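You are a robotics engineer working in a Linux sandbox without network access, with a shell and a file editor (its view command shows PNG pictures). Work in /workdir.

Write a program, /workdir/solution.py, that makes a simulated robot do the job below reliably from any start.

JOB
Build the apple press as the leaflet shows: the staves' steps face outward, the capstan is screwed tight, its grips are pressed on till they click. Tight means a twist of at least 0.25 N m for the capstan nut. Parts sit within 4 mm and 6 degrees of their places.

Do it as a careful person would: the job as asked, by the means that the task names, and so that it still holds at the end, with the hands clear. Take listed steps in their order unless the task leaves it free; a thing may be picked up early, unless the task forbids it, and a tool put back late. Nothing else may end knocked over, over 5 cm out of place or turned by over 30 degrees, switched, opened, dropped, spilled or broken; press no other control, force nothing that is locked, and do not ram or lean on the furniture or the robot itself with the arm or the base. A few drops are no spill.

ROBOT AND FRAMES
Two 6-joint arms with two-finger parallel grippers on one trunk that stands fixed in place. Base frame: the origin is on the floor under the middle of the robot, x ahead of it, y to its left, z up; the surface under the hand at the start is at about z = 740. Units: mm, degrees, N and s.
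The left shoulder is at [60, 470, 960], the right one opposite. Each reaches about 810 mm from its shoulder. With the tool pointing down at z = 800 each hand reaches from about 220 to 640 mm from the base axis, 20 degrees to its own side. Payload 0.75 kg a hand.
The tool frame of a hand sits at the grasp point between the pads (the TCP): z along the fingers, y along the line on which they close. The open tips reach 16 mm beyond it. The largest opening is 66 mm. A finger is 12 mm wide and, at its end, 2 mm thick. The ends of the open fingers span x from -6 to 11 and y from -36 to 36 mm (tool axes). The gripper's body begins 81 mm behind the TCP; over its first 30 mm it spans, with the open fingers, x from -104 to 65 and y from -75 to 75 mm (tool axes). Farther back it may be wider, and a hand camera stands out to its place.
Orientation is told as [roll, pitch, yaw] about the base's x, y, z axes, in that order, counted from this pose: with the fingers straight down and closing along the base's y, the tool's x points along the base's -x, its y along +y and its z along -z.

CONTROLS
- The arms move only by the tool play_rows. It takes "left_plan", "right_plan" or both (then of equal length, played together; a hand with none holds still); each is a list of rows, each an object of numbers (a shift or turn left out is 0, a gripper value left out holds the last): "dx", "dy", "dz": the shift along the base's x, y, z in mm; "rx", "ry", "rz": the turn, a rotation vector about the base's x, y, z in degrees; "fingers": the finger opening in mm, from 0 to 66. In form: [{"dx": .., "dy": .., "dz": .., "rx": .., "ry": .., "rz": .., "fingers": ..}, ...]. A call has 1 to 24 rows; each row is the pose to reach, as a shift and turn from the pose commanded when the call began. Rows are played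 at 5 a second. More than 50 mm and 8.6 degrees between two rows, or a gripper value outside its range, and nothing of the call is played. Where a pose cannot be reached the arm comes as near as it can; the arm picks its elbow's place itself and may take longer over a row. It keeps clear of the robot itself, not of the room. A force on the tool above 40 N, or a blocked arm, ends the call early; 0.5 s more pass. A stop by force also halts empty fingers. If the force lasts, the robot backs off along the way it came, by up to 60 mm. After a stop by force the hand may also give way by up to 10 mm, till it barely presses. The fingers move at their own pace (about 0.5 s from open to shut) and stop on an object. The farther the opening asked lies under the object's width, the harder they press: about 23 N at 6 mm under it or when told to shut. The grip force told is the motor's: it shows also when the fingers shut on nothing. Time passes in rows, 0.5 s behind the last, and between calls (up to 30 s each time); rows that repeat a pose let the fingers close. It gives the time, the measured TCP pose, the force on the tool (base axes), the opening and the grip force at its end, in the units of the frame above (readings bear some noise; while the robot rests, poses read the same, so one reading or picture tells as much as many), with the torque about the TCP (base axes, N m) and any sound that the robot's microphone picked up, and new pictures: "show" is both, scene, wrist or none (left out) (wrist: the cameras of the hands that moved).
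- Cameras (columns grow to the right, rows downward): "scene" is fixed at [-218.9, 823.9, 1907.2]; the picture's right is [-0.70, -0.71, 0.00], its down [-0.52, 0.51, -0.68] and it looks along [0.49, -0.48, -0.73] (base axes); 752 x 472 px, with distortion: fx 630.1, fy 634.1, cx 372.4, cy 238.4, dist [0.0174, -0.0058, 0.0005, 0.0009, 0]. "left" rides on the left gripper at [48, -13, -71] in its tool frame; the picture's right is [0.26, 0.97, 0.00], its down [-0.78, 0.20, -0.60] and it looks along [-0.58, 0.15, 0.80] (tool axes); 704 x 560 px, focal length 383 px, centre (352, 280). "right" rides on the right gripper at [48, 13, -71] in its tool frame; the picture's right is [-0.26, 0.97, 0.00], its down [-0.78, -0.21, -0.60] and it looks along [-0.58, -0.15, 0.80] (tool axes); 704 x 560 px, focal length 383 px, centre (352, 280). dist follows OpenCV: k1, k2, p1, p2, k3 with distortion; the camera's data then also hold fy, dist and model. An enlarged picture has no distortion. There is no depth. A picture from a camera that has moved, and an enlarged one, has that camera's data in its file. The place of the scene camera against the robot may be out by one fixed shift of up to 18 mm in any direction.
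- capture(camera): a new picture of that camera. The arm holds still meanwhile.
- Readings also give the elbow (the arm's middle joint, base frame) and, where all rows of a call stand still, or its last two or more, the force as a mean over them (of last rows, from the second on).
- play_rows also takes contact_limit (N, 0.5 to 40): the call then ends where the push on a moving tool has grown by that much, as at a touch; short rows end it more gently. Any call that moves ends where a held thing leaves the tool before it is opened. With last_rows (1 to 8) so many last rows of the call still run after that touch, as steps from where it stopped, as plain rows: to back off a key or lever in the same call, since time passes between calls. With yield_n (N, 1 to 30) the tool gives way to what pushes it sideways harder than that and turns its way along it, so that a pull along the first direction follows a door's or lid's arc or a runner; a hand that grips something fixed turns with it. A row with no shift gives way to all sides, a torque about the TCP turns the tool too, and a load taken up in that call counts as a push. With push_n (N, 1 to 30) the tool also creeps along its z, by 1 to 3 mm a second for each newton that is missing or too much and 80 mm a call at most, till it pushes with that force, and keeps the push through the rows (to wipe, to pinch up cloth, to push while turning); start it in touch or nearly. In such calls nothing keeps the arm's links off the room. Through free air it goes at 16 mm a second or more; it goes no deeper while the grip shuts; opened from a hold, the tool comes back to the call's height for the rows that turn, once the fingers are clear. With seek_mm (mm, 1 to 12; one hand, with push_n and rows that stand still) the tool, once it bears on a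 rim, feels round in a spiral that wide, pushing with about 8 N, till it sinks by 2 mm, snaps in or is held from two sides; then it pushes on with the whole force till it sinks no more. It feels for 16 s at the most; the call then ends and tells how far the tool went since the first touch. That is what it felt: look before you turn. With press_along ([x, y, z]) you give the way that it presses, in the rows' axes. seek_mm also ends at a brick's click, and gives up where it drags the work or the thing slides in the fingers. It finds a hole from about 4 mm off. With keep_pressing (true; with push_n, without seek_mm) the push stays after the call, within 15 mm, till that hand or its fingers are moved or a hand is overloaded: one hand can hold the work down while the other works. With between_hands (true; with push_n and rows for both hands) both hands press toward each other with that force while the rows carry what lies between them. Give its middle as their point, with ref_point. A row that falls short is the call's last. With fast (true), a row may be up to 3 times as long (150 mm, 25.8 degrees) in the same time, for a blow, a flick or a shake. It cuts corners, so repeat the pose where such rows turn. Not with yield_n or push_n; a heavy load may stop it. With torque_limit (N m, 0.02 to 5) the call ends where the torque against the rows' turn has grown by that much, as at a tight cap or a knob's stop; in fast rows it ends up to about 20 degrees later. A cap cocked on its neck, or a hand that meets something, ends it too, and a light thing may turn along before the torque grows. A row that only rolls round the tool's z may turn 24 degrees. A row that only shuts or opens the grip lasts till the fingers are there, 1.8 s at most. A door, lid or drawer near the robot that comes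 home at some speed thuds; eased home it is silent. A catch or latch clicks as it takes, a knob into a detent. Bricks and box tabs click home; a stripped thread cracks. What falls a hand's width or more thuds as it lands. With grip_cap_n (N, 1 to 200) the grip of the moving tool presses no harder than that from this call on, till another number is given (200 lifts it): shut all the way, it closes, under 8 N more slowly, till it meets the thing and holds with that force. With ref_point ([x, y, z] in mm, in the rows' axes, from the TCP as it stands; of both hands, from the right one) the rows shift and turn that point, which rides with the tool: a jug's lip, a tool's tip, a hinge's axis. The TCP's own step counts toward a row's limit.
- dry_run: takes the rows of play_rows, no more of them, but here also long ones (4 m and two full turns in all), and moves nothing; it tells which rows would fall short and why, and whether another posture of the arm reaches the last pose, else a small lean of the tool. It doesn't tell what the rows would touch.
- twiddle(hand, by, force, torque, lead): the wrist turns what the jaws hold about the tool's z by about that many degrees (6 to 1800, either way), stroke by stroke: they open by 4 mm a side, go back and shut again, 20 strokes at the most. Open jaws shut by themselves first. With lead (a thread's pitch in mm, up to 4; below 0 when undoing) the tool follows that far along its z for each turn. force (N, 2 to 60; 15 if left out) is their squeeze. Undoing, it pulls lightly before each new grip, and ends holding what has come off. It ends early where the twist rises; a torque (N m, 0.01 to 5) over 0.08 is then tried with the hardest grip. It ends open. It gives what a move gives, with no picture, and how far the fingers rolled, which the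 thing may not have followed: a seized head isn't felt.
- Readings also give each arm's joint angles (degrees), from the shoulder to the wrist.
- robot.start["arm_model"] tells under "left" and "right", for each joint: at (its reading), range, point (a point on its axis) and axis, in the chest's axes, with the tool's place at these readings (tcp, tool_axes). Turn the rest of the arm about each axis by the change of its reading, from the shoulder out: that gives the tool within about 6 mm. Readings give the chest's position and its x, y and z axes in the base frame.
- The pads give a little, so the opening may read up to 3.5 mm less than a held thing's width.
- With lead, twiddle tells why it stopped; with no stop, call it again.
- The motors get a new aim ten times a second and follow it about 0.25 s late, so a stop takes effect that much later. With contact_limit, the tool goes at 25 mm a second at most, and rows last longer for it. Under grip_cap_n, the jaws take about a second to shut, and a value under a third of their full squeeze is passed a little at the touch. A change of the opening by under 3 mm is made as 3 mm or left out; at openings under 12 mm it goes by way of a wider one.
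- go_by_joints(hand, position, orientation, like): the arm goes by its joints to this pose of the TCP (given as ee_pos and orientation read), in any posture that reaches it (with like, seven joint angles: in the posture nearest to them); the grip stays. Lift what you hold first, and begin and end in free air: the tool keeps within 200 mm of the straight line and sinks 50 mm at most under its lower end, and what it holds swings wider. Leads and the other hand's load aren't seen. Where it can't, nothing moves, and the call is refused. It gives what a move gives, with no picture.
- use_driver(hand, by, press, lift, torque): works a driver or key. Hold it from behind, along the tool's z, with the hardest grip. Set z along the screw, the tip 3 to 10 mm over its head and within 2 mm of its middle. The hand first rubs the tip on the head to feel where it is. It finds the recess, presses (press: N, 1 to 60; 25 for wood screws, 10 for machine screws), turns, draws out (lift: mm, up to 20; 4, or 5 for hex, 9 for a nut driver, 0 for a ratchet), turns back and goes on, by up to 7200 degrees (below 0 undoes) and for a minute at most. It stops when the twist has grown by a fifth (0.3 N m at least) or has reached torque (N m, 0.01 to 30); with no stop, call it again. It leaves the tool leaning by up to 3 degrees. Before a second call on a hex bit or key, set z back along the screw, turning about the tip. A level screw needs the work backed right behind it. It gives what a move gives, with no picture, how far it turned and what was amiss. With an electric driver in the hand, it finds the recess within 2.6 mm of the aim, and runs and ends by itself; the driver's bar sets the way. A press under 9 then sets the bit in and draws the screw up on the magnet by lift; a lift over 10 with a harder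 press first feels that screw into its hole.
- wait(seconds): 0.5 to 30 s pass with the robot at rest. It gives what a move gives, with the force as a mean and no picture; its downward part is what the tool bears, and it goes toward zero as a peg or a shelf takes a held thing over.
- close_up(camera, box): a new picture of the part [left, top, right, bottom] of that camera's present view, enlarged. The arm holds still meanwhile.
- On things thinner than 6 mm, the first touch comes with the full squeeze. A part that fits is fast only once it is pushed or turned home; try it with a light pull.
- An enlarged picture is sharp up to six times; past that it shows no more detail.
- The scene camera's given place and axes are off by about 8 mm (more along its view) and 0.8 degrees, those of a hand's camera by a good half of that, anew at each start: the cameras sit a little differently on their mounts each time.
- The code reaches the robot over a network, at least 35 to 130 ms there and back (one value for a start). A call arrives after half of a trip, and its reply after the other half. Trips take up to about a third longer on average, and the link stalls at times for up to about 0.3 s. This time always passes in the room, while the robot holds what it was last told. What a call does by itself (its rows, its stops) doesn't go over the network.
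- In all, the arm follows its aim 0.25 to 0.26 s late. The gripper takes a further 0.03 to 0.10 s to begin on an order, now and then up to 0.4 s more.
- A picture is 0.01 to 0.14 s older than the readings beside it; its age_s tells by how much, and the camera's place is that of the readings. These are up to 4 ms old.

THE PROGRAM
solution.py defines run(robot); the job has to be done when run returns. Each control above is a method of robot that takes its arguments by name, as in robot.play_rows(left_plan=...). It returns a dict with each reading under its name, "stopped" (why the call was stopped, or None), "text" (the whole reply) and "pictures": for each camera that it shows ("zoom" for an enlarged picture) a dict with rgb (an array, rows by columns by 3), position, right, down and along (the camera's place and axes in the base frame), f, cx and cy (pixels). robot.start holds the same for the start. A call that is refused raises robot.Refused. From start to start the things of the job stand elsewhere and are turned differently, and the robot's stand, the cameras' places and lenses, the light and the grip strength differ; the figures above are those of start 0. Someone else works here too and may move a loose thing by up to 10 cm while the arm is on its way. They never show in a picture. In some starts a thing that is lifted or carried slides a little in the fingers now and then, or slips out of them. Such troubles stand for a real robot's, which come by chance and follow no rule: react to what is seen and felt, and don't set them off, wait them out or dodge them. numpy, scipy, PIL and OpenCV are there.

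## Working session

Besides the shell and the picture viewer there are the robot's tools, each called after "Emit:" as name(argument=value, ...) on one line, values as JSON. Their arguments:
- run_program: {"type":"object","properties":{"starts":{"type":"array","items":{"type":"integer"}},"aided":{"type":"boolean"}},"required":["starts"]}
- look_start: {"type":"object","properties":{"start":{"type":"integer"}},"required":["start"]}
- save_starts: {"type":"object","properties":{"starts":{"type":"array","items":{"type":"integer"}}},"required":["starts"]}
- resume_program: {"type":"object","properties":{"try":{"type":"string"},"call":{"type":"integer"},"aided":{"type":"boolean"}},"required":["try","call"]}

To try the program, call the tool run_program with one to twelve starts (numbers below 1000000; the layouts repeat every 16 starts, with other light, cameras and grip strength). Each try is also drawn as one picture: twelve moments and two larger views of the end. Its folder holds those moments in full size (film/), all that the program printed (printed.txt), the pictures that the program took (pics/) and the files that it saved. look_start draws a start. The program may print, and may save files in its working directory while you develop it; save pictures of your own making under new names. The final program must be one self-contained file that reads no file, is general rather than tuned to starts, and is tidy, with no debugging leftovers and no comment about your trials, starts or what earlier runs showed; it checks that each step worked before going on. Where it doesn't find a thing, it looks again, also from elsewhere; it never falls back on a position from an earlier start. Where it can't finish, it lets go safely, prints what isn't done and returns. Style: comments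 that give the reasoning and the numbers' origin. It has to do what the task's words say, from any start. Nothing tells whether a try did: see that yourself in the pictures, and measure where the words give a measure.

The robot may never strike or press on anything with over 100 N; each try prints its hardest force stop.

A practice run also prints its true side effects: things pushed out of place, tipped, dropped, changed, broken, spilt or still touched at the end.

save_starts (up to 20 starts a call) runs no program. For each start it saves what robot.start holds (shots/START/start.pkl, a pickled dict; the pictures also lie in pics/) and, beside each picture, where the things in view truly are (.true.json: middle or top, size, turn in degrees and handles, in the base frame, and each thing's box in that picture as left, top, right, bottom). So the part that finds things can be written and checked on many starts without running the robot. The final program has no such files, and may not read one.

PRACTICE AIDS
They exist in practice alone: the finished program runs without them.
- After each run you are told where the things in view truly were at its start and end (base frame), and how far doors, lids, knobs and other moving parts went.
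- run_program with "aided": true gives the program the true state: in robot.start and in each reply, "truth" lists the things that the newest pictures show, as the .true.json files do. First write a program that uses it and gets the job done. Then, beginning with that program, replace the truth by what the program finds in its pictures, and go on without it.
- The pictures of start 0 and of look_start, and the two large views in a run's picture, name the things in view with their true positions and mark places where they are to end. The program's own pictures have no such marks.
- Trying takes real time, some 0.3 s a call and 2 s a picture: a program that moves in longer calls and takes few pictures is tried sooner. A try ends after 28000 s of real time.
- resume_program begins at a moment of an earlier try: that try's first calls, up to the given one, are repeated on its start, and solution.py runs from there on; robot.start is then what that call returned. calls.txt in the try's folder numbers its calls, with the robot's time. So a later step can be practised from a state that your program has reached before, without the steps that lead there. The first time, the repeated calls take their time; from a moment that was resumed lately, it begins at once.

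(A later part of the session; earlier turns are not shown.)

```bash
cd /workdir && cat src/70_cell.py
```

```text
# ---------------------------------------------------------------- the work cell

TABLE = 740.0  # as told; the calibration says where it truly is
# The part of the table in the arms' reach, from the press, which is bolted to its middle.
NEAR_CORNER, FAR_CORNER = np.array([-240, -640]), np.array([330, 560])
# The blue top, in tiles since a face that reaches behind a camera isn't drawn; and the wooden rim.
TABLE_TOP = sum((roofs(x, x + 70, np.arange(-636, 600, 79), np.arange(-557, 640, 79), -BOWL_FLOOR) for x in range(-152, 410, 70)),
                roofs(-222, -152, np.arange(-636, 600, 79), np.arange(-557, 640, 79), -BOWL_FLOOR))
TABLE_RIM = roofs([-260, -260], [-222, 500], [-680, -680], [680, -636], 0.5 - BOWL_FLOOR)
WALL = -830.0  # to the right of the press
LEAFLET_HEIGHT = 290.0
# The robot keeps its hands off its stand and its arms' feet, as dry runs show; 20 mm are added for the readings' errors.
STAND = roofs(0, [195, 230, 230], [-900, -590, 350], [850, -350, 590], [865, 900, 900])
# What there is to find, the largest first, since each find is masked out of the next search.
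PARTS = {BOARD: 1, STRAINER: 1, HOOP: 1, NUT: 1, SPACER: 2, COLLAR: 1, GRIP: 2, STAVE: 8}


class Part:
    def __init__(self, kind, frame):
        self.kind, self.frame = kind, frame

    @property
    def middle(self):
        return place(self.frame, self.kind.shape.middle[None])[0]

    def overlaps(self, other):
        """Whether the two surfaces cut through each other, as two fits to one thing do."""
        gaps = KDTree(place(other.frame, other.kind.points)).query(place(self.frame, self.kind.points))[0]
        return np.mean(gaps < 4) > 0.2


class Cell:
    """The two arms, and what is known of the things around them."""

    def __init__(self, robot):
        self.robot = robot
        self.calibration = Calibration({hand: Geometry(robot.start, hand) for hand in HANDS}, [500, 50, TABLE + BOWL_FLOOR])
        self.heard = set()  # the words for the sounds that the microphone picked up
        self.arms = {hand: Arm(robot, hand, self.calibration, self.heard) for hand in HANDS}
        self.bodies = {hand: Body(arm) for hand, arm in self.arms.items()}
        self.shots = deque(maxlen=60)  # the latest pictures, as they came
        self.away = set()
        self.rack = None
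        self.last_seen = {}  # per kind, where one of its parts went missing
        self.loose, self.built = [], []  # built parts have their poses in the base's frame
        # Till the table has been looked at, all of it counts as taller than the press, and its far side as tall as the leaflet.
        self.blocks = roofs([200, 680], 1000, -900, 850, [TABLE + 200, TABLE + LEAFLET_HEIGHT])
        self.remap()

    @property
    def base(self):
        return self.calibration.base()

    @property
    def table(self):
        return self.base[2, 3] - BOWL_FLOOR

    def placed(self, kind):
        return [part for part in self.built if part.kind is kind]

    def things(self, without=()):
        """Shape and pose of the press as it stands, the rack and the loose parts."""
        return ([(BASE, self.base)] + [(RACK, self.rack)] * (self.rack is not None)
                + [(part.kind.shape, self.base @ part.frame) for part in self.built if part not in without]
                + [(part.kind.shape, part.frame) for part in self.loose if part not in without])

    def relief_of(self, things):
        wall = roofs(0, 1200, -1200, max(self.base[1, 3] + WALL, -895), 1700)
        return Relief(self.table, things + [(self.blocks + wall + STAND, np.eye(4))], self.area[0][0] + 10)

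    def remap(self):
        self.relief = self.relief_of(self.things())

    # ---- moving and looking

    def go(self, arm, joints, fingers=None):
        """Bring an arm to a posture, with the other one out on its own side."""
        for other in self.arms.values():
            if other is not arm:
                self.withdraw(other)
        self.away.discard(arm.hand)
        self.move(arm, joints, fingers, 25 if arm.held else 35)

    def withdraw(self, arm):
        if arm.hand not in self.away:
            self.move(arm, np.array([0, -18, 98, 0, 85, 0]) * DEG, None if arm.held else OPEN, 40)
            self.away.add(arm.hand)

    def move(self, arm, joints, fingers, speed):
        """Go by a free way. The fingers take their new opening first, once they are clear of what they would sweep."""
        body = self.bodies[arm.hand]
        if fingers is not None and abs(fingers - arm.gap) > 2:
            heights = np.arange(0, 80, 10)
            postures = arm.geometry.joints(shift(z=heights) @ arm.tool)
            room = np.min([body.room(self.relief, postures, gap)[0] for gap in np.linspace(arm.gap, fingers, 5)], 0)
            if room[0] < 5:
                arm.rise(heights[room.clip(None, 8).argmax()])
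        cargo = place(arm.held.frame, arm.held.kind.points) if arm.held else np.zeros((0, 3))
        arm.travel(body.route(self.relief, joints, arm.gap if fingers is None else fingers, cargo), fingers, speed)

    def shoot(self, arm):
        data = self.robot.capture(camera=arm.hand)["pictures"][arm.hand]
        self.shots.append((arm.hand, data, arm.gap))
        return self.picture(*self.shots[-1])

    def picture(self, hand, data, gap):
        camera = self.calibration.camera(hand, self.calibration.read_joints(hand, data))
        return Picture(data, camera, finger_occluders(camera @ inverse(self.calibration.mount(hand)), gap))

    def free_postures(self, arm, joints, count):
        joints = joints[arm.strain(joints) < 1.0][:count]
        return joints[self.bodies[arm.hand].clearance(self.relief, joints, OPEN) > 15]

    def nearest(self, arm, joints):
        joints = self.free_postures(arm, joints[np.argsort(arm.distance(joints, arm.joints))], 200)
        if not len(joints):
            raise Trouble(f"the {arm.hand} camera can't get a view")
        return joints[0]

    # ---- calibration

    def red_disc(self, picture):
        """The place where the picture looks most like the red base, and the share of the base that shows there."""
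        grid = level_grid([265, -600], [800, 600], TABLE + BOWL_FLOOR + 15, 4)
        pixels = picture.project(grid)
        red, blue, _ = cv2.split(picture.image.colours(pixels))
        evidence = sample(picture.clear, pixels) * (1.5 * ((red > 0.6) & (abs(blue) < 0.45 * red)) - 0.5)
        patch = cv2.getStructuringElement(cv2.MORPH_ELLIPSE, (51, 51)).astype(np.float32)
        share = cv2.filter2D(evidence, -1, patch / patch.sum(), borderType=cv2.BORDER_CONSTANT)
        best = np.unravel_index(share.argmax(), share.shape)
        return grid[best], share[best]

    def find_base(self):
        """Roughly where the base is, from the first pictures or else from looks along the table."""
        pictures = [self.picture(hand, self.robot.start["pictures"][hand], OPEN) for hand in HANDS]
        spot, share = max(map(self.red_disc, pictures), key=lambda found: found[1])
        for y in (100, -100, 300, -300, 450, -450):
            if share > 0.25:
                self.calibration.expect(spot)
                return
            arm = self.arms["left" if y > 0 else "right"]
            self.go(arm, self.nearest(arm, vantage_points(arm, [480, y, TABLE], (380, 480), (50, 90))), OPEN)
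            spot, share = self.red_disc(self.shoot(arm))
        raise Trouble("the press base isn't to be seen")

    def calibrate(self, arm):
        """Look at the base, each time from where the calibration is least sure, till it predicts what is seen."""
        calibration, hand, misses = self.calibration, arm.hand, 0
        for _ in range(24):
            good = calibration.count(hand)
            rim = place(self.base, np.array([[75.0, 0, 20], [-75, 0, 20], [0, 75, 20], [0, -75, 20]]))
            joints = vantage_points(arm, rim.mean(0), (240, 430), (36, 88), 12000)
            joints = self.free_postures(arm, joints[in_view(arm, joints, rim).all(1)], 150)
            if not len(joints):
                raise Trouble(f"the {hand} camera can't get a view of the base")
            doubts = np.sqrt(np.trace(calibration.base_doubt(hand, joints - arm.offsets)[:, :3, :3], axis1=1, axis2=2))
            if good >= 7 and doubts.max() < 1.0:
                return
            self.go(arm, joints[np.argmax(np.log(doubts) - arm.distance(joints, arm.joints) / (4000 if good else 300))], OPEN)
            picture = self.shoot(arm)
            guess, doubt = self.base, calibration.base_doubt(hand, arm.readings)
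            if not good:
                spot, share = self.red_disc(picture)
                guess, doubt = pose(guess[:3, :3], np.r_[spot[:2], guess[2, 3]]), spread(8, 8, 16, 3.5, 3.5, 7)
                if not calibration.views and share > 0.25:
                    calibration.expect(spot)
            seen = any(self.sight_base(picture, guess, doubt, tries) for tries in (1500, 6000))
            misses = 0 if seen else misses + 1
            if misses >= 3 and good < 4:  # an early view must have been wrong
                calibration.forget(hand)
        if calibration.count(hand) < 6:
            raise Trouble(f"the {hand} arm couldn't be calibrated on the base")

    def sight_base(self, picture, guess, doubt, tries=1000):
        """Fit the base in the latest picture and, if half its edges are found, add that to the calibration."""
        hand, data, _ = self.shots[-1]
        fit = fit_shape(BASE, [picture], guess, doubt, True, tries)
        if fit.share < 0.5 or fit.count < 100:
            return False
        fit = refine(BASE, [picture], fit.frame, fit.frame, spread(5, 5, 5, 3, 3, 3), (0.8, 0.6, 0.6), True)
        return self.calibration.add(hand, self.calibration.read_joints(hand, data), inverse(picture.frame) @ fit.frame, fit.covariance)

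    # ---- keeping track of the table

    @property
    def area(self):
        return self.base[:2, 3] + NEAR_CORNER, self.base[:2, 3] + FAR_CORNER

    def missing(self):
        """How many parts of each kind are unaccounted for."""
        held = [arm.held for arm in self.arms.values() if arm.held]
        return Counter(PARTS) - Counter(part.kind for part in self.loose + self.built + held)

    def best_view(self, targets, distances, elevations, worth):
        """Go to the posture, of either arm, whose view is worth most for its way, and give the picture; None if none is worth anything."""
        choices = []
        for arm in self.arms.values():
            joints = self.free_postures(arm, vantage_points(arm, targets, distances, elevations), 100)
            eyes = (arm.geometry.tool(joints) @ self.calibration.mount(arm.hand))[:, :3, 3]
            cost = arm.distance(joints, arm.joints) / 2000 + 0.3 * (arm.hand in self.away)
            choices += [(value, arm, posture) for value, posture in zip(worth(arm, joints, eyes) / (1 + cost), joints)]
        value, arm, posture = max(choices, key=lambda choice: choice[0], default=(0, None, None))
        if value <= 0:
            return None
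        self.go(arm, posture, OPEN)
        return self.shoot(arm)

    def scan(self, points, pictures):
        """Add to the pictures till they show nearly all of these points from well above."""
        relief = self.relief if self.rack is not None else Relief(self.table, self.things())
        wanted = points[:, 2] > relief.height(points)

        def well_seen(eyes):
            return (norm(eyes - points) < 560) & (unit(eyes - points)[..., 2] > 0.66)

        def shown(picture):
            return picture.sees(points) & well_seen(picture.eye) & relief.shows(picture.eye, points)

        def worth(arm, joints, eyes):
            return (in_view(arm, joints, points, relief) & well_seen(eyes[:, None]) & wanted).sum(1) - len(points) / 200

        for picture in pictures:
            wanted &= ~shown(picture)
        for _ in range(24):
            picture = wanted.any() and self.best_view(points[wanted], (300, 480), (50, 90), worth)
            if not picture:
                break
            pictures.append(picture)
            wanted &= ~shown(picture)

    def surround(self, spot, pictures, count):
        """Pictures that show a spot from nearby and from different sides. Those lacking are taken, and added to the others."""
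        points, chosen = spot + RANDOM.uniform(-25, 25, (20, 3)), []
        points[:, 2] = np.maximum(points[:, 2], self.relief.height(points) + 8)

        def value(seen, eyes):
            fresh = np.min([angle_between(eyes - spot, other.eye - spot) for other in chosen] + [np.full(eyes.shape[:-1], 0.8)], 0)
            return seen.mean(-1) * fresh / 0.8 * np.minimum(280 / norm(eyes - spot), 1)

        def worth(arm, joints, eyes):
            return value(in_view(arm, joints, points, self.relief), eyes) - 0.1

        for _ in range(count):
            values = [value(picture.sees(points) & self.relief.shows(picture.eye, points), picture.eye) for picture in pictures]
            if max(values, default=0) > 0.5:
                chosen.append(pictures[np.argmax(values)])
            elif picture := self.best_view(spot, (230, 400), (45, 90), worth):
                pictures.append(picture)
                chosen.append(picture)
        return chosen

    def survey(self):
        """The first look over the whole table, to which the calibration's pictures add much."""
        points = level_grid(*self.area, self.table + 10, 30).reshape(-1, 3)
        pictures = [self.picture(*shot) for shot in self.shots]
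        for _ in range(3):
            self.scan(points, pictures)
            self.find_rack(pictures)
            if self.rack is not None:
                self.relief = Relief(self.table, self.things())  # without the blocks that were only assumed
                self.observe(pictures)
                self.find_blocks(pictures)
                return
            pictures = []
        raise Trouble("the stave rack isn't to be seen")

    def find_rack(self, pictures):
        pictures = [picture.covered(self.things()) for picture in pictures]
        for frame in candidates(FULL_RACK, pictures, *self.area, Relief(self.table, self.things()), 2):
            fit = measure(FULL_RACK, pictures, frame, 5, 4)
            if fit:
                self.rack = fit.frame
                self.loose += [Part(STAVE, self.rack @ spot) for spot in RACK_PLACES]
                return

    def find_blocks(self, pictures):
        """Wherever no picture shows bare table and no known thing explains it, something as tall as the leaflet stands."""
        low, high = self.area
        grid = level_grid([self.base[0, 3] + 120, low[1] + 30], high + [150, 110], self.table, 5)
        painted, view = paint_map([picture.covered([]) for picture in pictures], "table", grid)
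        bare = cv2.morphologyEx(((painted > 0.5) & (view > 0)).any(0).astype(np.uint8), cv2.MORPH_OPEN, np.ones((3, 3)))
        hidden = (bare == 0) & (Relief(self.table, self.things()).height(grid, 8) <= self.table)
        hidden = cv2.morphologyEx(hidden.astype(np.uint8), cv2.MORPH_OPEN, np.ones((11, 11)))
        hidden = cv2.dilate(hidden, np.ones((3, 3)))
        hidden[-1] = 1
        # Each strip of the table counts as blocked from its first hidden point to the far edge.
        x, y, _ = grid[hidden.argmax(0), np.arange(grid.shape[1])].T
        self.blocks = roofs(x - 2.5, 1000, y - 2.5, y + 2.5, self.table + LEAFLET_HEIGHT)
        self.remap()

    def observe(self, pictures, measured=None):
        """Bring the parts that lie flat on the table, but for one just measured, up to date; says whether any has gone or turned up."""
        before, unseen = list(self.loose), []
        for part in (part for part in before if part is not measured and part.kind is not STAVE):
            views = [paint_share(part.kind, picture.covered(self.things([part])), part.frame, "table") for picture in pictures]
            bare = [bare for bare, visible in views if visible > 0.6]
            if not bare:
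                unseen.append(part)
            elif min(bare) > 0.45:
                self.lose(part)
        pictures = [picture.covered(self.things() + [(TABLE_RIM, self.base)]) for picture in pictures]
        for kind in (kind for kind in PARTS if kind is not STAVE):
            # A part that isn't in view where it was may have been moved into view.
            moved = [part for part in unseen if part.kind is kind]
            count = self.missing()[kind] + len(moved)
            frames = candidates(kind, pictures, *self.area, self.relief, count + 2) if count else []
            for fit in sorted(filter(None, (measure(kind, pictures, frame, 4, 6) for frame in frames)), key=lambda fit: -fit.share):
                part = Part(kind, fit.frame)
                if fit.share < 0.56 or not (self.missing()[kind] or moved) or any(part.overlaps(other) for other in self.loose):
                    continue
                if not self.missing()[kind]:
                    moved.sort(key=lambda other: -norm(other.middle - part.middle))
                    self.loose.remove(moved.pop())
                self.loose.append(part)
                pictures = [picture.covered([(kind.shape, fit.frame)]) for picture in pictures]
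        if self.loose != before:
            self.remap()
        return self.loose != before

    def lose(self, part):
        """Forget a part that isn't where it was thought to be, but for a place to look for it."""
        if part in self.built:
            self.built.remove(part)
            self.last_seen[part.kind] = place(self.base, part.middle[None])[0]
        else:
            self.loose.remove(part)
            self.last_seen[part.kind] = part.middle
        self.remap()

    def clues(self, kind, pictures):
        return [Clues(picture, kind, self.things(), (TABLE_TOP, self.base)) for picture in pictures]

    def search(self, kind, reaches):
        """Look for a missing part, however it lies, in ever wider squares round its last place; says whether it was found."""
        near = self.last_seen.get(kind, self.base[:3, 3])
        near = np.r_[np.clip(near[:2], *self.area), min(near[2], self.relief.height(near, 8) + 10)]
        pictures, tried = [], []
        self.surround(near, pictures, 3)
        for reach in reaches:
            low, high = np.clip([near[:2] - reach, near[:2] + reach], *self.area)
            points = level_grid(low, high, 0.0, 30).reshape(-1, 3)
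            points[:, 2] = np.minimum(self.relief.height(points, 4) + 8, self.table + 200)
            self.scan(points, pictures)
            # Among things of its own paint a part may show nothing but its edges, so its last place is always tried.
            for spot in suspects(kind, self.clues(kind, pictures), self.relief, low, high, 3) + [near]:
                if all(norm((spot - other)[:2]) > 25 for other in tried):
                    tried.append(spot)
                    if self.pin_down(kind, spot, pictures):
                        return True
        return False

    def pin_down(self, kind, spot, pictures):
        """Find a part's pose near a spot. A doubtful find gets further pictures, as does one that might lie another way round."""
        for count in (3, 5):
            clues = self.clues(kind, self.surround(spot, pictures, count))
            views = [clue.picture.covered(self.things()) for clue in clues]
            fits = [fit_any_way(kind, views, frame, self.table) for frame in hunt(kind, clues, self.relief, spot)] if len(clues) > 1 else []
            merit, fit = max(((plausibility(kind, clues, self.relief, fit), fit) for fit in fits), key=lambda pair: pair[0], default=(0, None))
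            if merit < 0.3:
                break
            part = Part(kind, fit.frame)
            clear = all(other.surplus < fit.surplus - 2 * CLEAR_LEAD for other in flip_fits(kind, views, fit.frame)[1:])
            if merit > 0.55 and clear and norm(part.middle - spot) < 60 or merit > 0.45 and count > 3:
                self.loose.append(part)
                self.remap()
                return True
            spot = part.middle
        return False
```

```bash
cd /workdir && cat dev/trace.py dev/stress.py dev/sm dev/tr.py && cat src/55_arm.py
```

```text
# ======== tracing
NAMES = {id(k.shape): k.name for k in KINDS.values()}; NAMES[id(BASE)] = 'base'
QUIET = [False]
_fit = fit_shape
def fit_shape(shape, pictures, guess, doubt, *a, **k):
    f = _fit(shape, pictures, guess, doubt, *a, **k)
    if not QUIET[0] and (f.share > .4 or sys._getframe(1).f_code.co_name != '<genexpr>'): print('     fit %s %s %.2f/%d' % (sys._getframe(1).f_code.co_name, NAMES[id(shape)], f.share, f.count), (f.frame - guess)[:3, 3].round(1), (step_of(f.frame @ inverse(guess))[3:] / DEG).round(1))
    return f
import sys
def wrapm(cls, name, before=None, after=None):
    f = getattr(cls, name)
    def g(s, *a, **k):
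        if before: before(s, *a, **k)
        r = f(s, *a, **k)
        if after: after(s, r, *a, **k)
        return r
    setattr(cls, name, g)
def _plan(s, p, *a):
    if p is None: print('  #%d plan NONE' % s.robot.n); return
    print('  #%d plan' % s.robot.n, p.part.kind.name, p.arm.hand, 'final' if p.final else 'RELAY>%s %s' % (p.goal[:2, 3].round(), p.goal[2, :3].round(1)), '%.1f' % p.cost, 'w %.0f' % p.width, 'at', p.part.frame[:3, 3].round(), 'lean %.0f/%.0f' % (np.arccos(-p.tool[2, 2]) / DEG, np.arccos(-(p.goal @ inverse(p.in_hand))[2, 2]) / DEG))
wrapm(Handling, 'take', before=_plan)
wrapm(Planner, 'plan_shove', after=lambda s, p, part: print('  #%d SHOVE' % s.robot.n, part.kind.name, part.middle.round(), p and (p.arm.hand, round(p.cost, 1), p.travel[:2, 3].round(), 'stave' if p.grasp else 'hand')))
wrapm(Cell, 'search', before=lambda s, k, r: (print('  #%d SEARCH' % s.robot.n, k.name, r, s.last_seen.get(k, np.zeros(1)).round()), QUIET.__setitem__(0, True)), after=lambda s, r, k, *a: (print('  #%d SEARCHED' % s.robot.n, r, r and s.loose[-1].frame[:3, 3].round(1), r and s.loose[-1].frame[2, :3].round(2), 'cpu %.0f' % time.process_time()), QUIET.__setitem__(0, False)))
CASES = [0]
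def _pin(s, r, kind, spot, pictures):
    CASES[0] += 1
    if CASES[0] < 14:
        shots = s.shots; s.shots = deque(list(shots)[-min(len(pictures), 14):], maxlen=60); dump('case_%04d_%d.pkl' % (s.robot.n, CASES[0]), (s, kind, spot, r)); s.shots = shots
wrapm(Cell, 'pin_down', after=_pin)
_plaus = plausibility
def plausibility(kind, clues, relief, fit):
    m = _plaus(kind, clues, relief, fit)
    if m > .25: print('     plaus %.2f  %.2f/%d' % (m, fit.share, fit.count), len(clues), fit.frame[:3, 3].round(), fit.frame[2, :3].round(2))
    return m
def _settle(s, r, tool, point=np.zeros(3), *a):
    e = (place(s.tool, point[None]) - place(tool, point[None]))[0]
    if norm(e * [1, 1, .4]) > 1.6: print('     settle', e.round(1))
wrapm(Arm, 'settle', after=_settle)
wrapm(Handling, 'take', after=lambda s, r, p: print('    #%d taken gap %.1f' % (s.robot.n, p.arm.gap)))
wrapm(Handling, 'insert', after=lambda s, r, p, *a: print('    #%d down' % s.robot.n, (p.arm.tool @ p.arm.held.frame - s.base @ r)[:3, 3].round(1), 'gap %.1f' % p.arm.gap))
0 and wrapm(Arm, 'felt', after=lambda s, r, point, aim: print('     felt', r.round(1), ((aim - s.joints) / DEG).round(1), s.reply[s.hand + '_contact_force']))
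wrapm(Arm, 'push', after=lambda s, r, point, force: print('     push', force, s.reply[s.hand + '_contact_force'], place(s.tool, point[None])[0].round(1), s.heard))
wrapm(Job, 'wind', after=lambda s, r, *a: print('    #%d wind' % s.robot.n, r))
wrapm(Handling, 'refit', after=lambda s, r, part, *a: print('     refit', r, part.frame[:3, 3].round(1), 'yaw %.1f' % (yaw_of(part.frame) / DEG), (part.frame[:2, 2] / DEG).round(1)))
def _obs(s, r, *a):
    if r: print('    observe changed', [(p.kind.name, p.frame[:3, 3].round().tolist()) for p in s.loose if p.kind is not STAVE or abs(p.frame[2, 3] - s.table - 6) > 3], 'missing', {k.name: n for k, n in s.missing().items()})
wrapm(Cell, 'observe', after=_obs)
_measure = measure
def measure(kind, *a):
    f = _measure(kind, *a)
    if QUIET[0] and f: print('     found', kind.name, '%.2f/%d' % (f.share, f.count), f.frame[:3, 3].round(), f.frame[2, :3].round(1))
    return f
def _ck(c, tag):
    shots = c.shots; c.shots = deque(list(shots)[-1:], maxlen=60); checkpoint(c, tag); c.shots = shots
wrapm(Handling, 'recover', before=lambda s: s.todo() and _ck(s, 'trouble'))
_todo = Job.todo
def todo(s):
    steps = _todo(s)
    def one(name, f):
        def g():
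            print('== #%d t=%.0f cpu=%.0f %s (%d)' % (s.robot.n, s.robot.time, time.process_time(), name, len(steps))); QUIET[0] = s.rack is None
            if len(steps) <= STOP_AT: raise KeyboardInterrupt
            f(); _ck(s, '')
        return g
    return [(n, one(n, f)) for n, f in steps]
Job.todo = todo
# ---- injected drops: DROPS[kind name] = list of ('rise'|'carry'|'over', ...) used up one per take
DROPS = {}
def _drop(arm, when):
    q = DROPS.get(arm.held.kind.name) if arm.held else None
    if q and q[0] == when:
        q.pop(0); print('  #%d INJECTED DROP' % arm.robot.n, when, (arm.tool @ arm.held.frame)[:3, 3].round()); arm.set_fingers(OPEN if arm.gap > 25 else arm.gap + 25); raise Stopped('injected drop')
    if q and q[0] is None and when == 'over': q.pop(0)
wrapm(Handling, 'take', after=lambda s, r, p: _drop(p.arm, 'rise'))
wrapm(Handling, 'sight_support', before=lambda s, arm, *a: _drop(arm, 'over'))
_travel = Arm.travel
def travel(s, corners, *a):
    q = DROPS.get(s.held.kind.name) if s.held else None
    if q and q[0] == 'carry':
        _travel(s, corners[:-1] + [corners[-1] + ((corners[-2] if len(corners) > 1 else s.joints) - corners[-1]) * RANDOM.uniform(.3, .7)], *a); _drop(s, 'carry')
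    _travel(s, corners, *a)
Arm.travel = travel
RESUME, STOP_AT, FIX = None, -1, None
def run(robot):
    robot = Spy(robot)
    c = restore(robot, RESUME) if RESUME else Job(robot)
    if FIX: c = FIX(c)
    try: c.work()
    except KeyboardInterrupt: pass
    except Exception: traceback.print_exc(); _ck(c, 'crash')
    import resource
    dump('log.pkl', LOG); print(' ' * 2100); print('END left', len(c.todo()), 'calls', robot.n, 'cpu %.0f' % time.process_time(), 'MB', resource.getrusage(0).ru_maxrss // 1024)

# ======== random drops, to practise recovery (dev only)
import random
_rng = random.Random(os.getpid() * 7919 + int(time.time()))
P_DROP, MAX_DROPS, NDROP = 0.25, 6, [0]
def _arm_drop(s, plan):
    DROPS.clear()
    if NDROP[0] < MAX_DROPS and _rng.random() < P_DROP: DROPS[plan.part.kind.name] = [_rng.choices(['rise', 'carry', 'over'], [3, 6, 1])[0]]
wrapm(Handling, 'take', before=_arm_drop)
_drop0 = _drop
def _drop(arm, when):
    try: _drop0(arm, when)
    except Stopped: NDROP[0] += 1; raise
def travel(s, corners, *a):
    q = DROPS.get(s.held.kind.name) if s.held else None
    if q and q[0] == 'carry':
        k = _rng.randrange(len(corners)); last = corners[k - 1] if k else s.joints
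        _travel(s, corners[:k] + [last + (corners[k] - last) * _rng.uniform(.1, .9)], *a); _drop(s, 'carry')
    _travel(s, corners, *a)
Arm.travel = travel
_note = Arm.note
def note(s, reply):
    _note(s, reply)
    for t in reply.get('truth') or []:
        if t['centre'][2] < 600: print('FLOOR', t['name'], t['centre']); raise KeyboardInterrupt
    if s.robot.n > 1700: print('TOO LONG'); raise KeyboardInterrupt
Arm.note = note
#!/bin/bash
# summary of a run: troubles and relays only
for d in "$@"; do echo "#### $d"; grep -v '^ *$' /workdir/runs/$d/printed.txt | grep -vE '^ +(fit|refit|found|settle|push) |^checkpoint [0-9]+ $|taken gap| down \[|plan .* final' | awk '/^==/{h=$0; next} {if(h!=""){print h; h=""} print}' | cut -c1-${W:-170} | head -${N:-40}; done
"""dev/x tr.py run name [lo hi]: true track of a thing, printed where it changes"""
from lib import *
run,name=sys.argv[1:3]; lo,hi=(map(int,sys.argv[3:5]) if len(sys.argv)>3 else (0,9999))
last=set()
for e in undump(f'/workdir/runs/{run}/log.pkl'):
    if not lo<=e['n']<=hi: continue
    for t in e['r'].get('truth',[]) or []:
        if name in t['name']:
            k=(tuple(np.round(t['centre']).astype(int).tolist()),round(t['yaw']),round(t.get('tilt',0)))
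            if not any(norm(np.subtract(k[0],o[0]))<1.5 and abs(k[1]-o[1])<3 and abs(k[2]-o[2])<2 for o in last): print(e['n'],e['name'],k); last.add(k)


# ---------------------------------------------------------------- moving a soft arm

OPEN = 66.0


class Stopped(Trouble):
    """The robot ended a move by itself."""


class Friction:
    """How far a joint's aim must lie beyond the place where it is to stop.

    A joint sags with its load, and sticks within a band that widens with the load. The
    figures come from slow moves up and down; each settled move refines them.
    """

    def __init__(self):
        # Per joint, in degrees: sag per N m, band, band per N m, and a rest that follows what is carried.
        self.values = np.array([[0, 0.12, 0, 0], [-0.185, 0.73, 0.062, 0], [-0.14, 0.25, 0.08, 0],
                                [0, 0.12, 0, 0], [-0.5, 0.2, 0, 0], [0, 0.15, 0, 0]]) * DEG
        doubt = np.array([[0, 0.04, 0, 0.02], [0.02, 0.15, 0.015, 0.08], [0.04, 0.1, 0.02, 0.08],
                          [0, 0.05, 0, 0.05], [0.3, 0.06, 0, 0.05], [0, 0.05, 0, 0.05]]) * DEG
        self.covariance = doubt[:, :, None] ** 2 * np.eye(4)

    @staticmethod
    def terms(load, way):
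        return np.stack([load, way, way * abs(load), np.ones_like(load)], -1)

    def lead(self, load, way):
        return dot(self.terms(load, way), self.values)

    def learn(self, load, way, lead, noise):
        for joint in np.nonzero(way)[0]:
            terms, covariance = self.terms(load, way)[joint], self.covariance[joint]
            covariance[3, 3] += (0.015 * DEG) ** 2
            variance = terms @ covariance @ terms + noise[joint] ** 2
            surprise = lead[joint] - terms @ self.values[joint]
            if surprise ** 2 < 12 * variance:
                gain = covariance @ terms / variance
                self.values[joint] += gain * surprise
                covariance -= np.outer(gain, gain) * variance


class Arm:
    """One arm, commanded in true joint angles."""

    # Readings kept well inside the joints' ranges, away from a straight elbow or wrist,
    # and from postures in which the hand comes near its own arm.
    LOWEST = np.array([-110, -40, 33, -165, 14, -168]) * DEG
    HIGHEST = np.array([110, 69, 145, 165, 114, 168]) * DEG
    # N m per radian that a joint trails its aim, and how many N m friction leaves unsure. The
    # lag tells a push far better than the force reading does, which is 20 N out along a stretched arm.
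    STIFFNESS = np.array([110, 310, 410, 50, 115, 18.0])
    UNSURE = np.array([0.4, 2.0, 1.5, 3.0, 0.4, 1.0])

    def __init__(self, robot, hand, calibration, heard):
        self.robot, self.hand, self.calibration, self.heard = robot, hand, calibration, heard
        self.geometry, self.friction = calibration.geometry[hand], Friction()
        self.reply = {key: value for key, value in robot.start.items() if key.startswith(hand)}
        self.aim = read_tool(self.reply, hand)  # the pose last commanded, from which rows count
        self.anchored = False  # whether that pose is truly known
        self.held = None  # a part, with its pose in the tool's frame
        self.pinched = 0.0  # the gap at which the fingers first held it

    @property
    def offsets(self):
        return self.calibration.offsets(self.hand)

    @property
    def readings(self):
        return self.geometry.joints(read_tool(self.reply, self.hand))

    @property
    def joints(self):
        return self.readings + self.offsets

    @property
    def tool(self):
        return self.geometry.tool(self.joints)

    @property
    def gap(self):
        return self.reply[self.hand + "_finger_gap"]

    def allows(self, joints, slack=0.0):
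        return ((joints - self.offsets > self.LOWEST - slack) & (joints - self.offsets < self.HIGHEST + slack)).all(-1)

    def strain(self, joints):
        """A cost that grows toward the limits; a nearly straight elbow is the least exact."""
        room = np.minimum(joints - self.offsets - self.LOWEST, self.HIGHEST - joints + self.offsets)
        return dot(np.exp(-np.maximum(room, 0) / (np.array([6, 4, 12, 10, 8, 8]) * DEG)), [1, 1, 2, 1, 1.5, 1])

    def load(self, joints):
        """Gravity's torque on each joint in N m, from rough masses in kg."""
        shoulder, elbow, wrist, palm, tool = self.geometry.links(joints)
        at = [link[..., :3, 3] for link in (shoulder, elbow, wrist, tool)]
        masses = [(1, 0.8, 0.3 * at[0] + 0.7 * at[1]), (2, 0.75, 0.38 * at[1] + 0.62 * at[2]),
                  (4, 0.75, 0.57 * at[2] + 0.43 * at[3]), (4, self.held.kind.mass if self.held else 0, at[3])]
        result = np.zeros(np.shape(joints))
        for joint, link in ((1, shoulder), (2, elbow), (4, palm)):
            for last, mass, centre in masses:
                if last >= joint:
                    result[..., joint] += 9.81e-3 * mass * dot(np.cross(UP, centre - link[..., :3, 3]), link[..., :3, 1])
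        return result

    def note(self, reply):
        self.reply.update({key: value for key, value in reply.items() if key.startswith(self.hand)})
        self.heard.update(re.findall("[a-z]+", str(reply.get("heard") or "")))

    def anchor(self):
        """Command the present pose outright, since rows count from a pose that no reading tells."""
        aim = self.geometry.tool(self.readings + self.friction.lead(self.load(self.joints), np.zeros(6)))
        angles = Rotation.from_matrix((aim @ TOOL_DOWN)[:3, :3]).as_euler("xyz", degrees=True)
        with suppress(self.robot.Refused):  # then it is tried again before the next move
            self.note(self.robot.go_by_joints(hand=self.hand, position=aim[:3, 3].tolist(), orientation=angles.tolist(),
                                              like=list(self.reply[self.hand + "_joint angles"])))
            self.aim, self.anchored = aim, True

    def play(self, path, ways, fingers=None):
        """Play true joint angles as rows, each led by what friction asks for the way that its joints go."""
        if not self.anchored:
            self.anchor()
        aims = []
        for aim in self.geometry.tool(path - self.offsets + self.friction.lead(self.load(path), ways)):
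            last = aims[-1] if aims else self.aim
            step = step_of(inverse(last) @ aim)
            pieces = int(max(norm(step[:3]) / 48, norm(step[3:]) / (8.3 * DEG))) + 1
            aims += [last @ nudge(step * k / pieces) for k in range(1, pieces + 1)]
        for first in range(0, len(aims), 24):
            rows = []
            for aim in aims[first:first + 24]:
                change = np.r_[aim[:3, 3] - self.aim[:3, 3], step_of(aim @ inverse(self.aim))[3:] / DEG]
                rows.append(dict(zip(("dx", "dy", "dz", "rx", "ry", "rz"), change.tolist())))
                if fingers is not None:
                    rows[-1]["fingers"] = float(fingers)
            reply = self.robot.play_rows(**{self.hand + "_plan": rows})
            self.note(reply)
            self.aim = aim
            if reply["stopped"] or "out of reach" in reply["text"]:
                self.aim, self.anchored = read_tool(reply, self.hand), False
                raise Stopped(f"the {self.hand} arm was stopped: {reply['stopped'] or 'out of reach'}")

    def follow(self, path, fingers=None, free=True, hold=2):
        """Go along joint angles, one row each, and rest with the aim in the middle of the sticking band.

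        An aim left at the band's edge would let the arm creep on. Only a free move teaches
        the friction model.
        """
        start = self.joints
        steps = np.diff(np.r_[[start], path], axis=0)
        ways = np.clip(steps / (0.02 * DEG), -1, 1)
        path = np.r_[[start], path, np.repeat(path[-1:], hold + 1, 0)]
        ways = np.r_[0.8 * ways[:1], ways, np.repeat(ways[-1:], hold, 0), np.zeros((1, 6))]
        lead = self.friction.lead(self.load(path[-1]), ways[-2])
        self.play(path, ways, fingers)
        if free:
            went = (self.joints - path[max(len(path) - hold - 6, 0)]) * ways[-2]
            # Each call's aim comes out some 0.35 mm and 0.15 degrees off.
            noise = np.sqrt(np.linalg.inv(self.geometry.jacobian(path[-1])) ** 2 @ np.repeat([0.35, 0.15 * DEG], 3) ** 2)
            way = np.where((went > 0.03 * DEG) & (abs(ways[-2]) == 1), ways[-2], 0)
            self.friction.learn(self.load(path[-1]), way, lead + path[-1] - self.joints, noise + 0.03 * DEG)

    def travel(self, corners, fingers=None, speed=30.0):
        """Go through joint-space corners, easing in and out of each leg; speed is in mm a row."""
        last = self.joints
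        path = [] if fingers is None or abs(fingers - self.gap) < 2 else [last] * 2
        for corner in corners:
            rows = int(1.5 * self.distance(last, corner) / speed) + 2
            path += [last + (corner - last) * (1 - np.cos(np.pi * k / rows)) / 2 for k in range(1, rows + 1)]
            last = corner
        self.follow(np.array(path), fingers)

    @staticmethod
    def distance(first, second):
        """About how far the hand's parts travel between two postures."""
        return norm((second - first) * [600, 600, 400, 260, 260, 200])

    def line(self, tool, speed):
        """Joint angles along a straight line to a tool pose, and which of them the arm can get to."""
        step = step_of(inverse(self.tool) @ tool)
        rows = int((norm(step[:3]) + 100 * norm(step[3:])) / speed) + 1
        path = self.geometry.joints(self.tool @ nudge(step * np.arange(1, rows + 1)[:, None] / rows))
        return path, np.minimum.accumulate(self.allows(path, np.array([5, 1, 5, 6, 6, 4]) * DEG))

    def slide(self, tool, speed=8.0, free=True):
        path, possible = self.line(tool, speed)
        if not possible.all():
            raise Trouble(f"the {self.hand} arm can't reach that far")
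        self.follow(path, free=free)

    def rise(self, height, speed=8.0):
        """Go straight up, as far as the arm can."""
        path, possible = self.line(shift(z=height) @ self.tool, speed)
        if possible.any():
            self.follow(path[possible], free=False)

    def settle(self, tool, point=np.zeros(3), within=0.6, tries=4):
        """Correct till a point that rides with the tool is over its place; height may be off by more."""
        def error():
            return norm((place(self.tool, point[None]) - place(tool, point[None]))[0] * [1, 1, 0.4])

        for _ in range(tries):
            if error() < within and norm(step_of(inverse(tool) @ self.tool)[3:]) < 0.6 * DEG:
                break
            self.follow(self.geometry.joints(tool)[None])
        if error() > within + 4:
            self.anchored = False
            raise Trouble(f"the {self.hand} hand stays {error():.0f} mm off its aim")

    def set_fingers(self, opening, rows=3):
        self.play(np.repeat(self.joints[None], rows, 0), np.zeros((rows, 6)), opening)

    def levers(self, point):
        """N m on each joint for a newton along x, y and z at a point that rides with the tool."""
        jacobian = self.geometry.jacobian(self.joints)
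        return (jacobian[:3] + np.cross(jacobian[3:].T, self.tool[:3, :3] @ point).T) / 1000

    def push(self, point, force):
        """Aim so far past the present posture that a point which can't move pushes with this force, and no other way."""
        aim = self.joints + force @ self.levers(point) / self.STIFFNESS
        self.play(np.repeat(aim[None], 6, 0), np.zeros((6, 6)))

    def felt(self, point, aim):
        """The force with which a point pushes, from how far the joints trail an aim."""
        levers = self.levers(point) / self.UNSURE
        return np.linalg.solve(levers @ levers.T + np.eye(3) / 30 ** 2, levers @ ((aim - self.joints) * self.STIFFNESS / self.UNSURE))
```

```bash
cd /workdir && cat src/60_space.py && tail -25 runs/042_start58/printed.txt | cut -c1-220; tail -8 runs/042_start58/calls.txt | cut -c1-300
```

```text
# ---------------------------------------------------------------- free space

class Relief:
    """The height of everything on the table, on a 1 mm grid, and the same grown sideways by several reaches."""

    CORNER, SIZE = np.array([150, -900]), np.array([850, 1750])
    REACHES = np.array([0, 1, 2, 3, 4, 6, 8, 11, 15, 20, 25])
    FAR = 25.0

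    def __init__(self, table, things, edge=0.0):
        self.table, self.edge = table, edge  # the table's height, and the x of its near edge
        top = np.zeros(self.SIZE[::-1], np.int16)  # in quarter millimetres
        faces = [place(frame, shape.faces[shape.normals @ frame[2, :3] > 0.01]) for shape, frame in things]
        for face in sorted(np.concatenate(faces), key=lambda face: face[:, 2].max()):
            corners = np.round((face[:, :2] - self.CORNER) * 16).astype(np.int32)
            cv2.fillConvexPoly(top, corners, max(int(4 * (face[:, 2].max() - table)), 0), shift=4)
        layers = []
        for reach in range(self.REACHES[-1] + 1):
            if reach in self.REACHES:
                layers.append(top)
            top = cv2.dilate(top, cv2.getStructuringElement(cv2.MORPH_RECT if reach % 2 else cv2.MORPH_CROSS, (3, 3)))
        self.layers = cv2.merge(layers).reshape(-1, len(layers))

    def cells(self, points):
        index = np.clip(points[..., :2] - self.CORNER + 0.5, 0, self.SIZE - 1).astype(np.int32)
        return index[..., 1] * self.SIZE[0] + index[..., 0]

    def height(self, points, layer=0):
        return self.table + self.layers[self.cells(points), layer] / 4

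    def clearance(self, points):
        """Each point's distance from the nearest thing, up to FAR; below zero inside one."""
        cells, level = self.cells(points), points[..., 2] - self.table
        near = level - self.layers[cells, -1] / 4 < self.FAR
        above = (level[near, None] - self.layers[cells[near]] / 4).astype(np.float32)
        beside = np.hypot(np.maximum(above[:, 1:], 0), (self.REACHES[:-1] + 0.5).astype(np.float32)).min(1)
        result = np.full(level.shape, self.FAR)
        result[near] = np.minimum(np.minimum(above[:, 0], beside), self.FAR)
        return result

    def shows(self, eyes, points):
        """Whether the line from each point to its eye runs free."""
        heading = unit(eyes - points)[..., None, :]
        along = points[..., None, :] + heading * np.r_[8:60:5, 60:200:9][:, None]
        return (along[..., 2] > self.height(along)).all(-1)


class Around:
    """The room round a part, which a height map would fill in under it."""

    def __init__(self, relief, part):
        self.relief, self.part = relief, part

    def clearance(self, points):
        local, shape = place(inverse(self.part.frame), points), self.part.kind.shape
        near, result = norm(local - shape.middle) < shape.radius + 8, self.relief.clearance(points)
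        result[near] = np.minimum(result[near], self.part.kind.skin.query(local[near], distance_upper_bound=8)[0] - 2)
        return result


class Body:
    """Points on an arm and what it carries, to try against a relief."""

    def __init__(self, arm):
        self.arm = arm
        self.fingers = np.concatenate([finger.surface(5.0)[0] + [0, side * 1e-3, 0] for finger, side in zip(FINGERS, (1, -1))])
        self.palm = palm_shape(arm.hand).surface(11.0)[0]
        self.forearm = box(-28, 28, -32, 32, -200, 25).surface(22.0)[0]

    def room(self, relief, joints, gap):
        """At each posture, the fingers' clearance and that of the rest. The farther from the fingertips, the more room is kept."""
        gap = np.broadcast_to(gap, len(joints))
        if len(joints) > 300:  # in portions, to spare memory
            return np.hstack([self.room(relief, joints[k:k + 300], gap[k:k + 300]) for k in range(0, len(joints), 300)])
        _, _, wrist, _, tool = self.arm.geometry.links(joints)
        fingers = self.fingers + np.sign(self.fingers[:, 1:2]) * [0, 0.5, 0] * gap[:, None, None]
        near, far = ((relief.clearance(place(tool, points)) - 0.03 * np.maximum(-points[..., 2], 0)).min(-1)
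                     for points in (fingers, self.palm))
        return near, np.minimum(far, relief.clearance(place(wrist, self.forearm)).min(-1) - 8)

    def clearance(self, relief, joints, gap, cargo=np.zeros((0, 3))):
        """The least clearance at each posture, with points that the hand carries; these have to stay over the table.

        The lowest 30 mm over the table count as taken, since a part may have been moved there unseen.
        """
        points = place(self.arm.geometry.tool(joints), np.r_[cargo, [TIP]])
        inside = points[..., 0].mean(-1) - relief.edge + (0 if len(cargo) else np.inf)
        return np.min([*self.room(relief, joints, gap), relief.clearance(points).min(-1),
                       points[..., 2].min(-1) - relief.table - 30, inside], 0)

    def route(self, relief, goal, gap, cargo):
        """Corners of a free way in joint space. While none is found, the search gets finer and then the margin smaller."""
        for margin, count in ((16, 150 if len(cargo) else 60), (16, 250), (11, 250), (8, 250), (8, 250)):
            if corners := self.road(relief, np.array([self.arm.joints, goal]), gap, cargo, margin, count):
                return corners
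        raise Trouble(f"the {self.arm.hand} arm finds no free way")

    def road(self, relief, ends, gap, cargo, margin, count):
        """The shortest way between two postures on a random road map, whose legs are tried only when used."""
        arm = self.arm
        stems = arm.geometry.joints(shift(z=np.arange(0, 221, 20))[:, None] @ arm.geometry.tool(ends))
        stems = np.where(arm.allows(stems)[..., None], stems, ends)
        tight = np.maximum.accumulate(self.clearance(relief, stems.reshape(-1, 6), gap, cargo).reshape(-1, 2)).ravel() - 1.5

        def free(first, second, margin=margin):
            path = first + (second - first) * np.linspace(0, 1, int(arm.distance(first, second) / 12) + 3)[:, None]
            # Near an end that is itself in a tight place, and straight above it, the margin starts from what there is.
            needed = tight + 0.2 * np.maximum(arm.distance(path[:, None], stems.reshape(-1, 6)) - 10, 0)
            return (self.clearance(relief, path, gap, cargo) >= np.minimum(needed.min(1), margin)).all()

        if free(*ends):
            return [ends[1]]
        nodes = ends[0] + (ends[1] - ends[0]) * RANDOM.uniform(-0.1, 1.1, (count, 1)).clip(0, 1)
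        # Most of the detours lift the hand and draw it in.
        nodes += RANDOM.normal([0, -12, 3, 0, -4, 0], [6, 9, 12, 9, 12, 9], (count, 6)) * RANDOM.uniform(0.3, 3.5, (count, 1)) * DEG
        nodes = np.r_[stems[1::2].reshape(-1, 6), nodes[self.clearance(relief, nodes, gap, cargo) > margin]]
        nodes = np.r_[ends, nodes[arm.allows(nodes)]]
        cost, tried = arm.distance(nodes[:, None], nodes) + 60, set()
        if len(cargo):  # a part is carried low, so that it can't fall far
            cost += 4 * np.maximum(place(arm.geometry.tool(nodes), cargo)[..., 2].min(1) - relief.table - 170, 0)
        cost[0, 1] = np.inf
        for _ in range(400):
            before = dijkstra(cost, indices=0, return_predecessors=True)[1]
            chain = [1]
            while chain[0] > 0:
                chain.insert(0, before[chain[0]])
            if chain[0] < 0:
                break
            for leg in zip(chain, chain[1:]):
                if leg not in tried and not free(*nodes[list(leg)]):
                    cost[leg] = np.inf
                    break
                tried.add(leg)
            else:
                return list(nodes[chain[1:]])
        return None


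def finger_occluders(tool, gap):
    """The fingers, a little nearer to the camera and to each other than they are, so that their edges are hidden too."""
    return [(finger, tool @ shift(0.6, side * (gap / 2 - 0.7), 0.7)) for finger, side in zip(FINGERS, (1, -1))] + [
        (finger, tool @ shift(0.6, side * (gap / 2 + 0.7), 0.7)) for finger, side in zip(FINGERS, (1, -1))]


def vantage_points(arm, targets, distances, elevations, count=4000):
    """Random reachable postures whose camera has one of the targets in the part of its picture above the fingers."""
    targets = np.atleast_2d(targets)
    targets = targets[RANDOM.integers(len(targets), size=count)]
    bearing, roll = RANDOM.uniform(-np.pi, np.pi, (2, count))
    looking = (pose(position=targets) @ turn(2, bearing) @ turn(1, (90 + RANDOM.uniform(*elevations, count)) * DEG)
               @ turn(2, roll) @ shift(z=-RANDOM.uniform(*distances, count)))
    cameras = looking @ turn(1, RANDOM.normal(0, 4, count) * DEG) @ turn(0, -RANDOM.uniform(12, 22, count) * DEG)
    joints = arm.geometry.joints(cameras @ inverse(arm.calibration.mount(arm.hand)))
    return joints[arm.allows(joints)]


def in_view(arm, joints, points, relief=None):
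    """Per posture and point, whether the camera would show it past the open fingers."""
    mount, tools = arm.calibration.mount(arm.hand), arm.geometry.tool(joints)
    in_tool = place(inverse(tools), points)
    local = place(inverse(mount), in_tool)
    # The picture spans 0.92 and 0.73 of the distance to either side; a margin is left for the arm's errors.
    seen = (abs(local[..., 0]) < 0.85 * local[..., 2]) & (abs(local[..., 1]) < 0.67 * local[..., 2])
    for finger, frame in finger_occluders(np.eye(4), OPEN - 6)[:2]:
        seen[seen] = ~finger.hides(mount[:3, 3] - frame[:3, 3], in_tool[seen] - frame[:3, 3])
    if relief:
        posture, point = np.nonzero(seen)
        seen[seen] = relief.shows((tools @ mount)[posture, :3, 3], points[point])
    return seen
checkpoint 760 
== #760 t=2082 cpu=157 stand a stave in a slot (9)
  #760 plan stave left final 2.3 w 7 at [299. 437. 746.] lean 20/20
     fit measure stave 0.72/169 [0.4 0.5 0.4] [ 0.1 -0.1  0.1]
     fit measure stave 0.49/157 [-10.8   1.2  -0.1] [-0.  -0.6 -0.7]
     fit approach stave 0.81/157 [ 0.3 -0.   0.3] [-0.  -0.2  0. ]
     fit check_hold stave 0.67/119 [ 1.   1.2 -0.6] [ 0.3 -0.4  0.9]
    #771 taken gap 5.8
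     fit check_hold stave 0.91/121 [ 0.6 -0.7  0.3] [-0.3 -0.4 -0.4]
     fit sight_base base 0.64/78 [ 0.3 -0.1 -0.1] [0. 0. 0.]
    #783 down [-0.3 -0.  -0.4] gap 5.8
     fit refit stave 0.88/145 [-0.5 -0.1  0. ] [ 0.1 -0.   0.2]
     refit True [ -0.5 -66.    0. ] yaw -89.8 [-0.  -0.1]
checkpoint 786 
== #786 t=2153 cpu=164 stand a stave in a slot (8)
  #786 plan stave left final 1.9 w 11 at [298. 357. 746.] lean 0/0
     fit measure stave 0.75/135 [0.  0.3 0.1] [0.  0.  0.1]
     fit measure stave 0.41/129 [-0.5  0.7 -0.2] [-0.1  0.2  1. ]
     fit approach stave 0.78/135 [ 0.6 -0.2 -0.1] [-0.1 -0.3 -0.1]
     fit check_hold stave 0.79/102 [ 0.1  0.3 -0.6] [-0.2 -0.1  0. ]
    #797 taken gap 9.9
  #798 play_rows stopped in row 11 (left hand): the held thing left the tool; the commanded pose is now the measured one ['heard: thud']
FLOOR stave [-226.0, 452.0, 79.0]
                                                                                                                                                                                                                            
END left 8 calls 798 cpu 167 MB 571
791 2167.7 s capture
792 2169.9 s play_rows
793 2172.0 s play_rows
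794 2173.7 s play_rows
795 2175.3 s play_rows
796 2178.2 s play_rows
797 2178.3 s capture
798 2182.8 s play_rows
```

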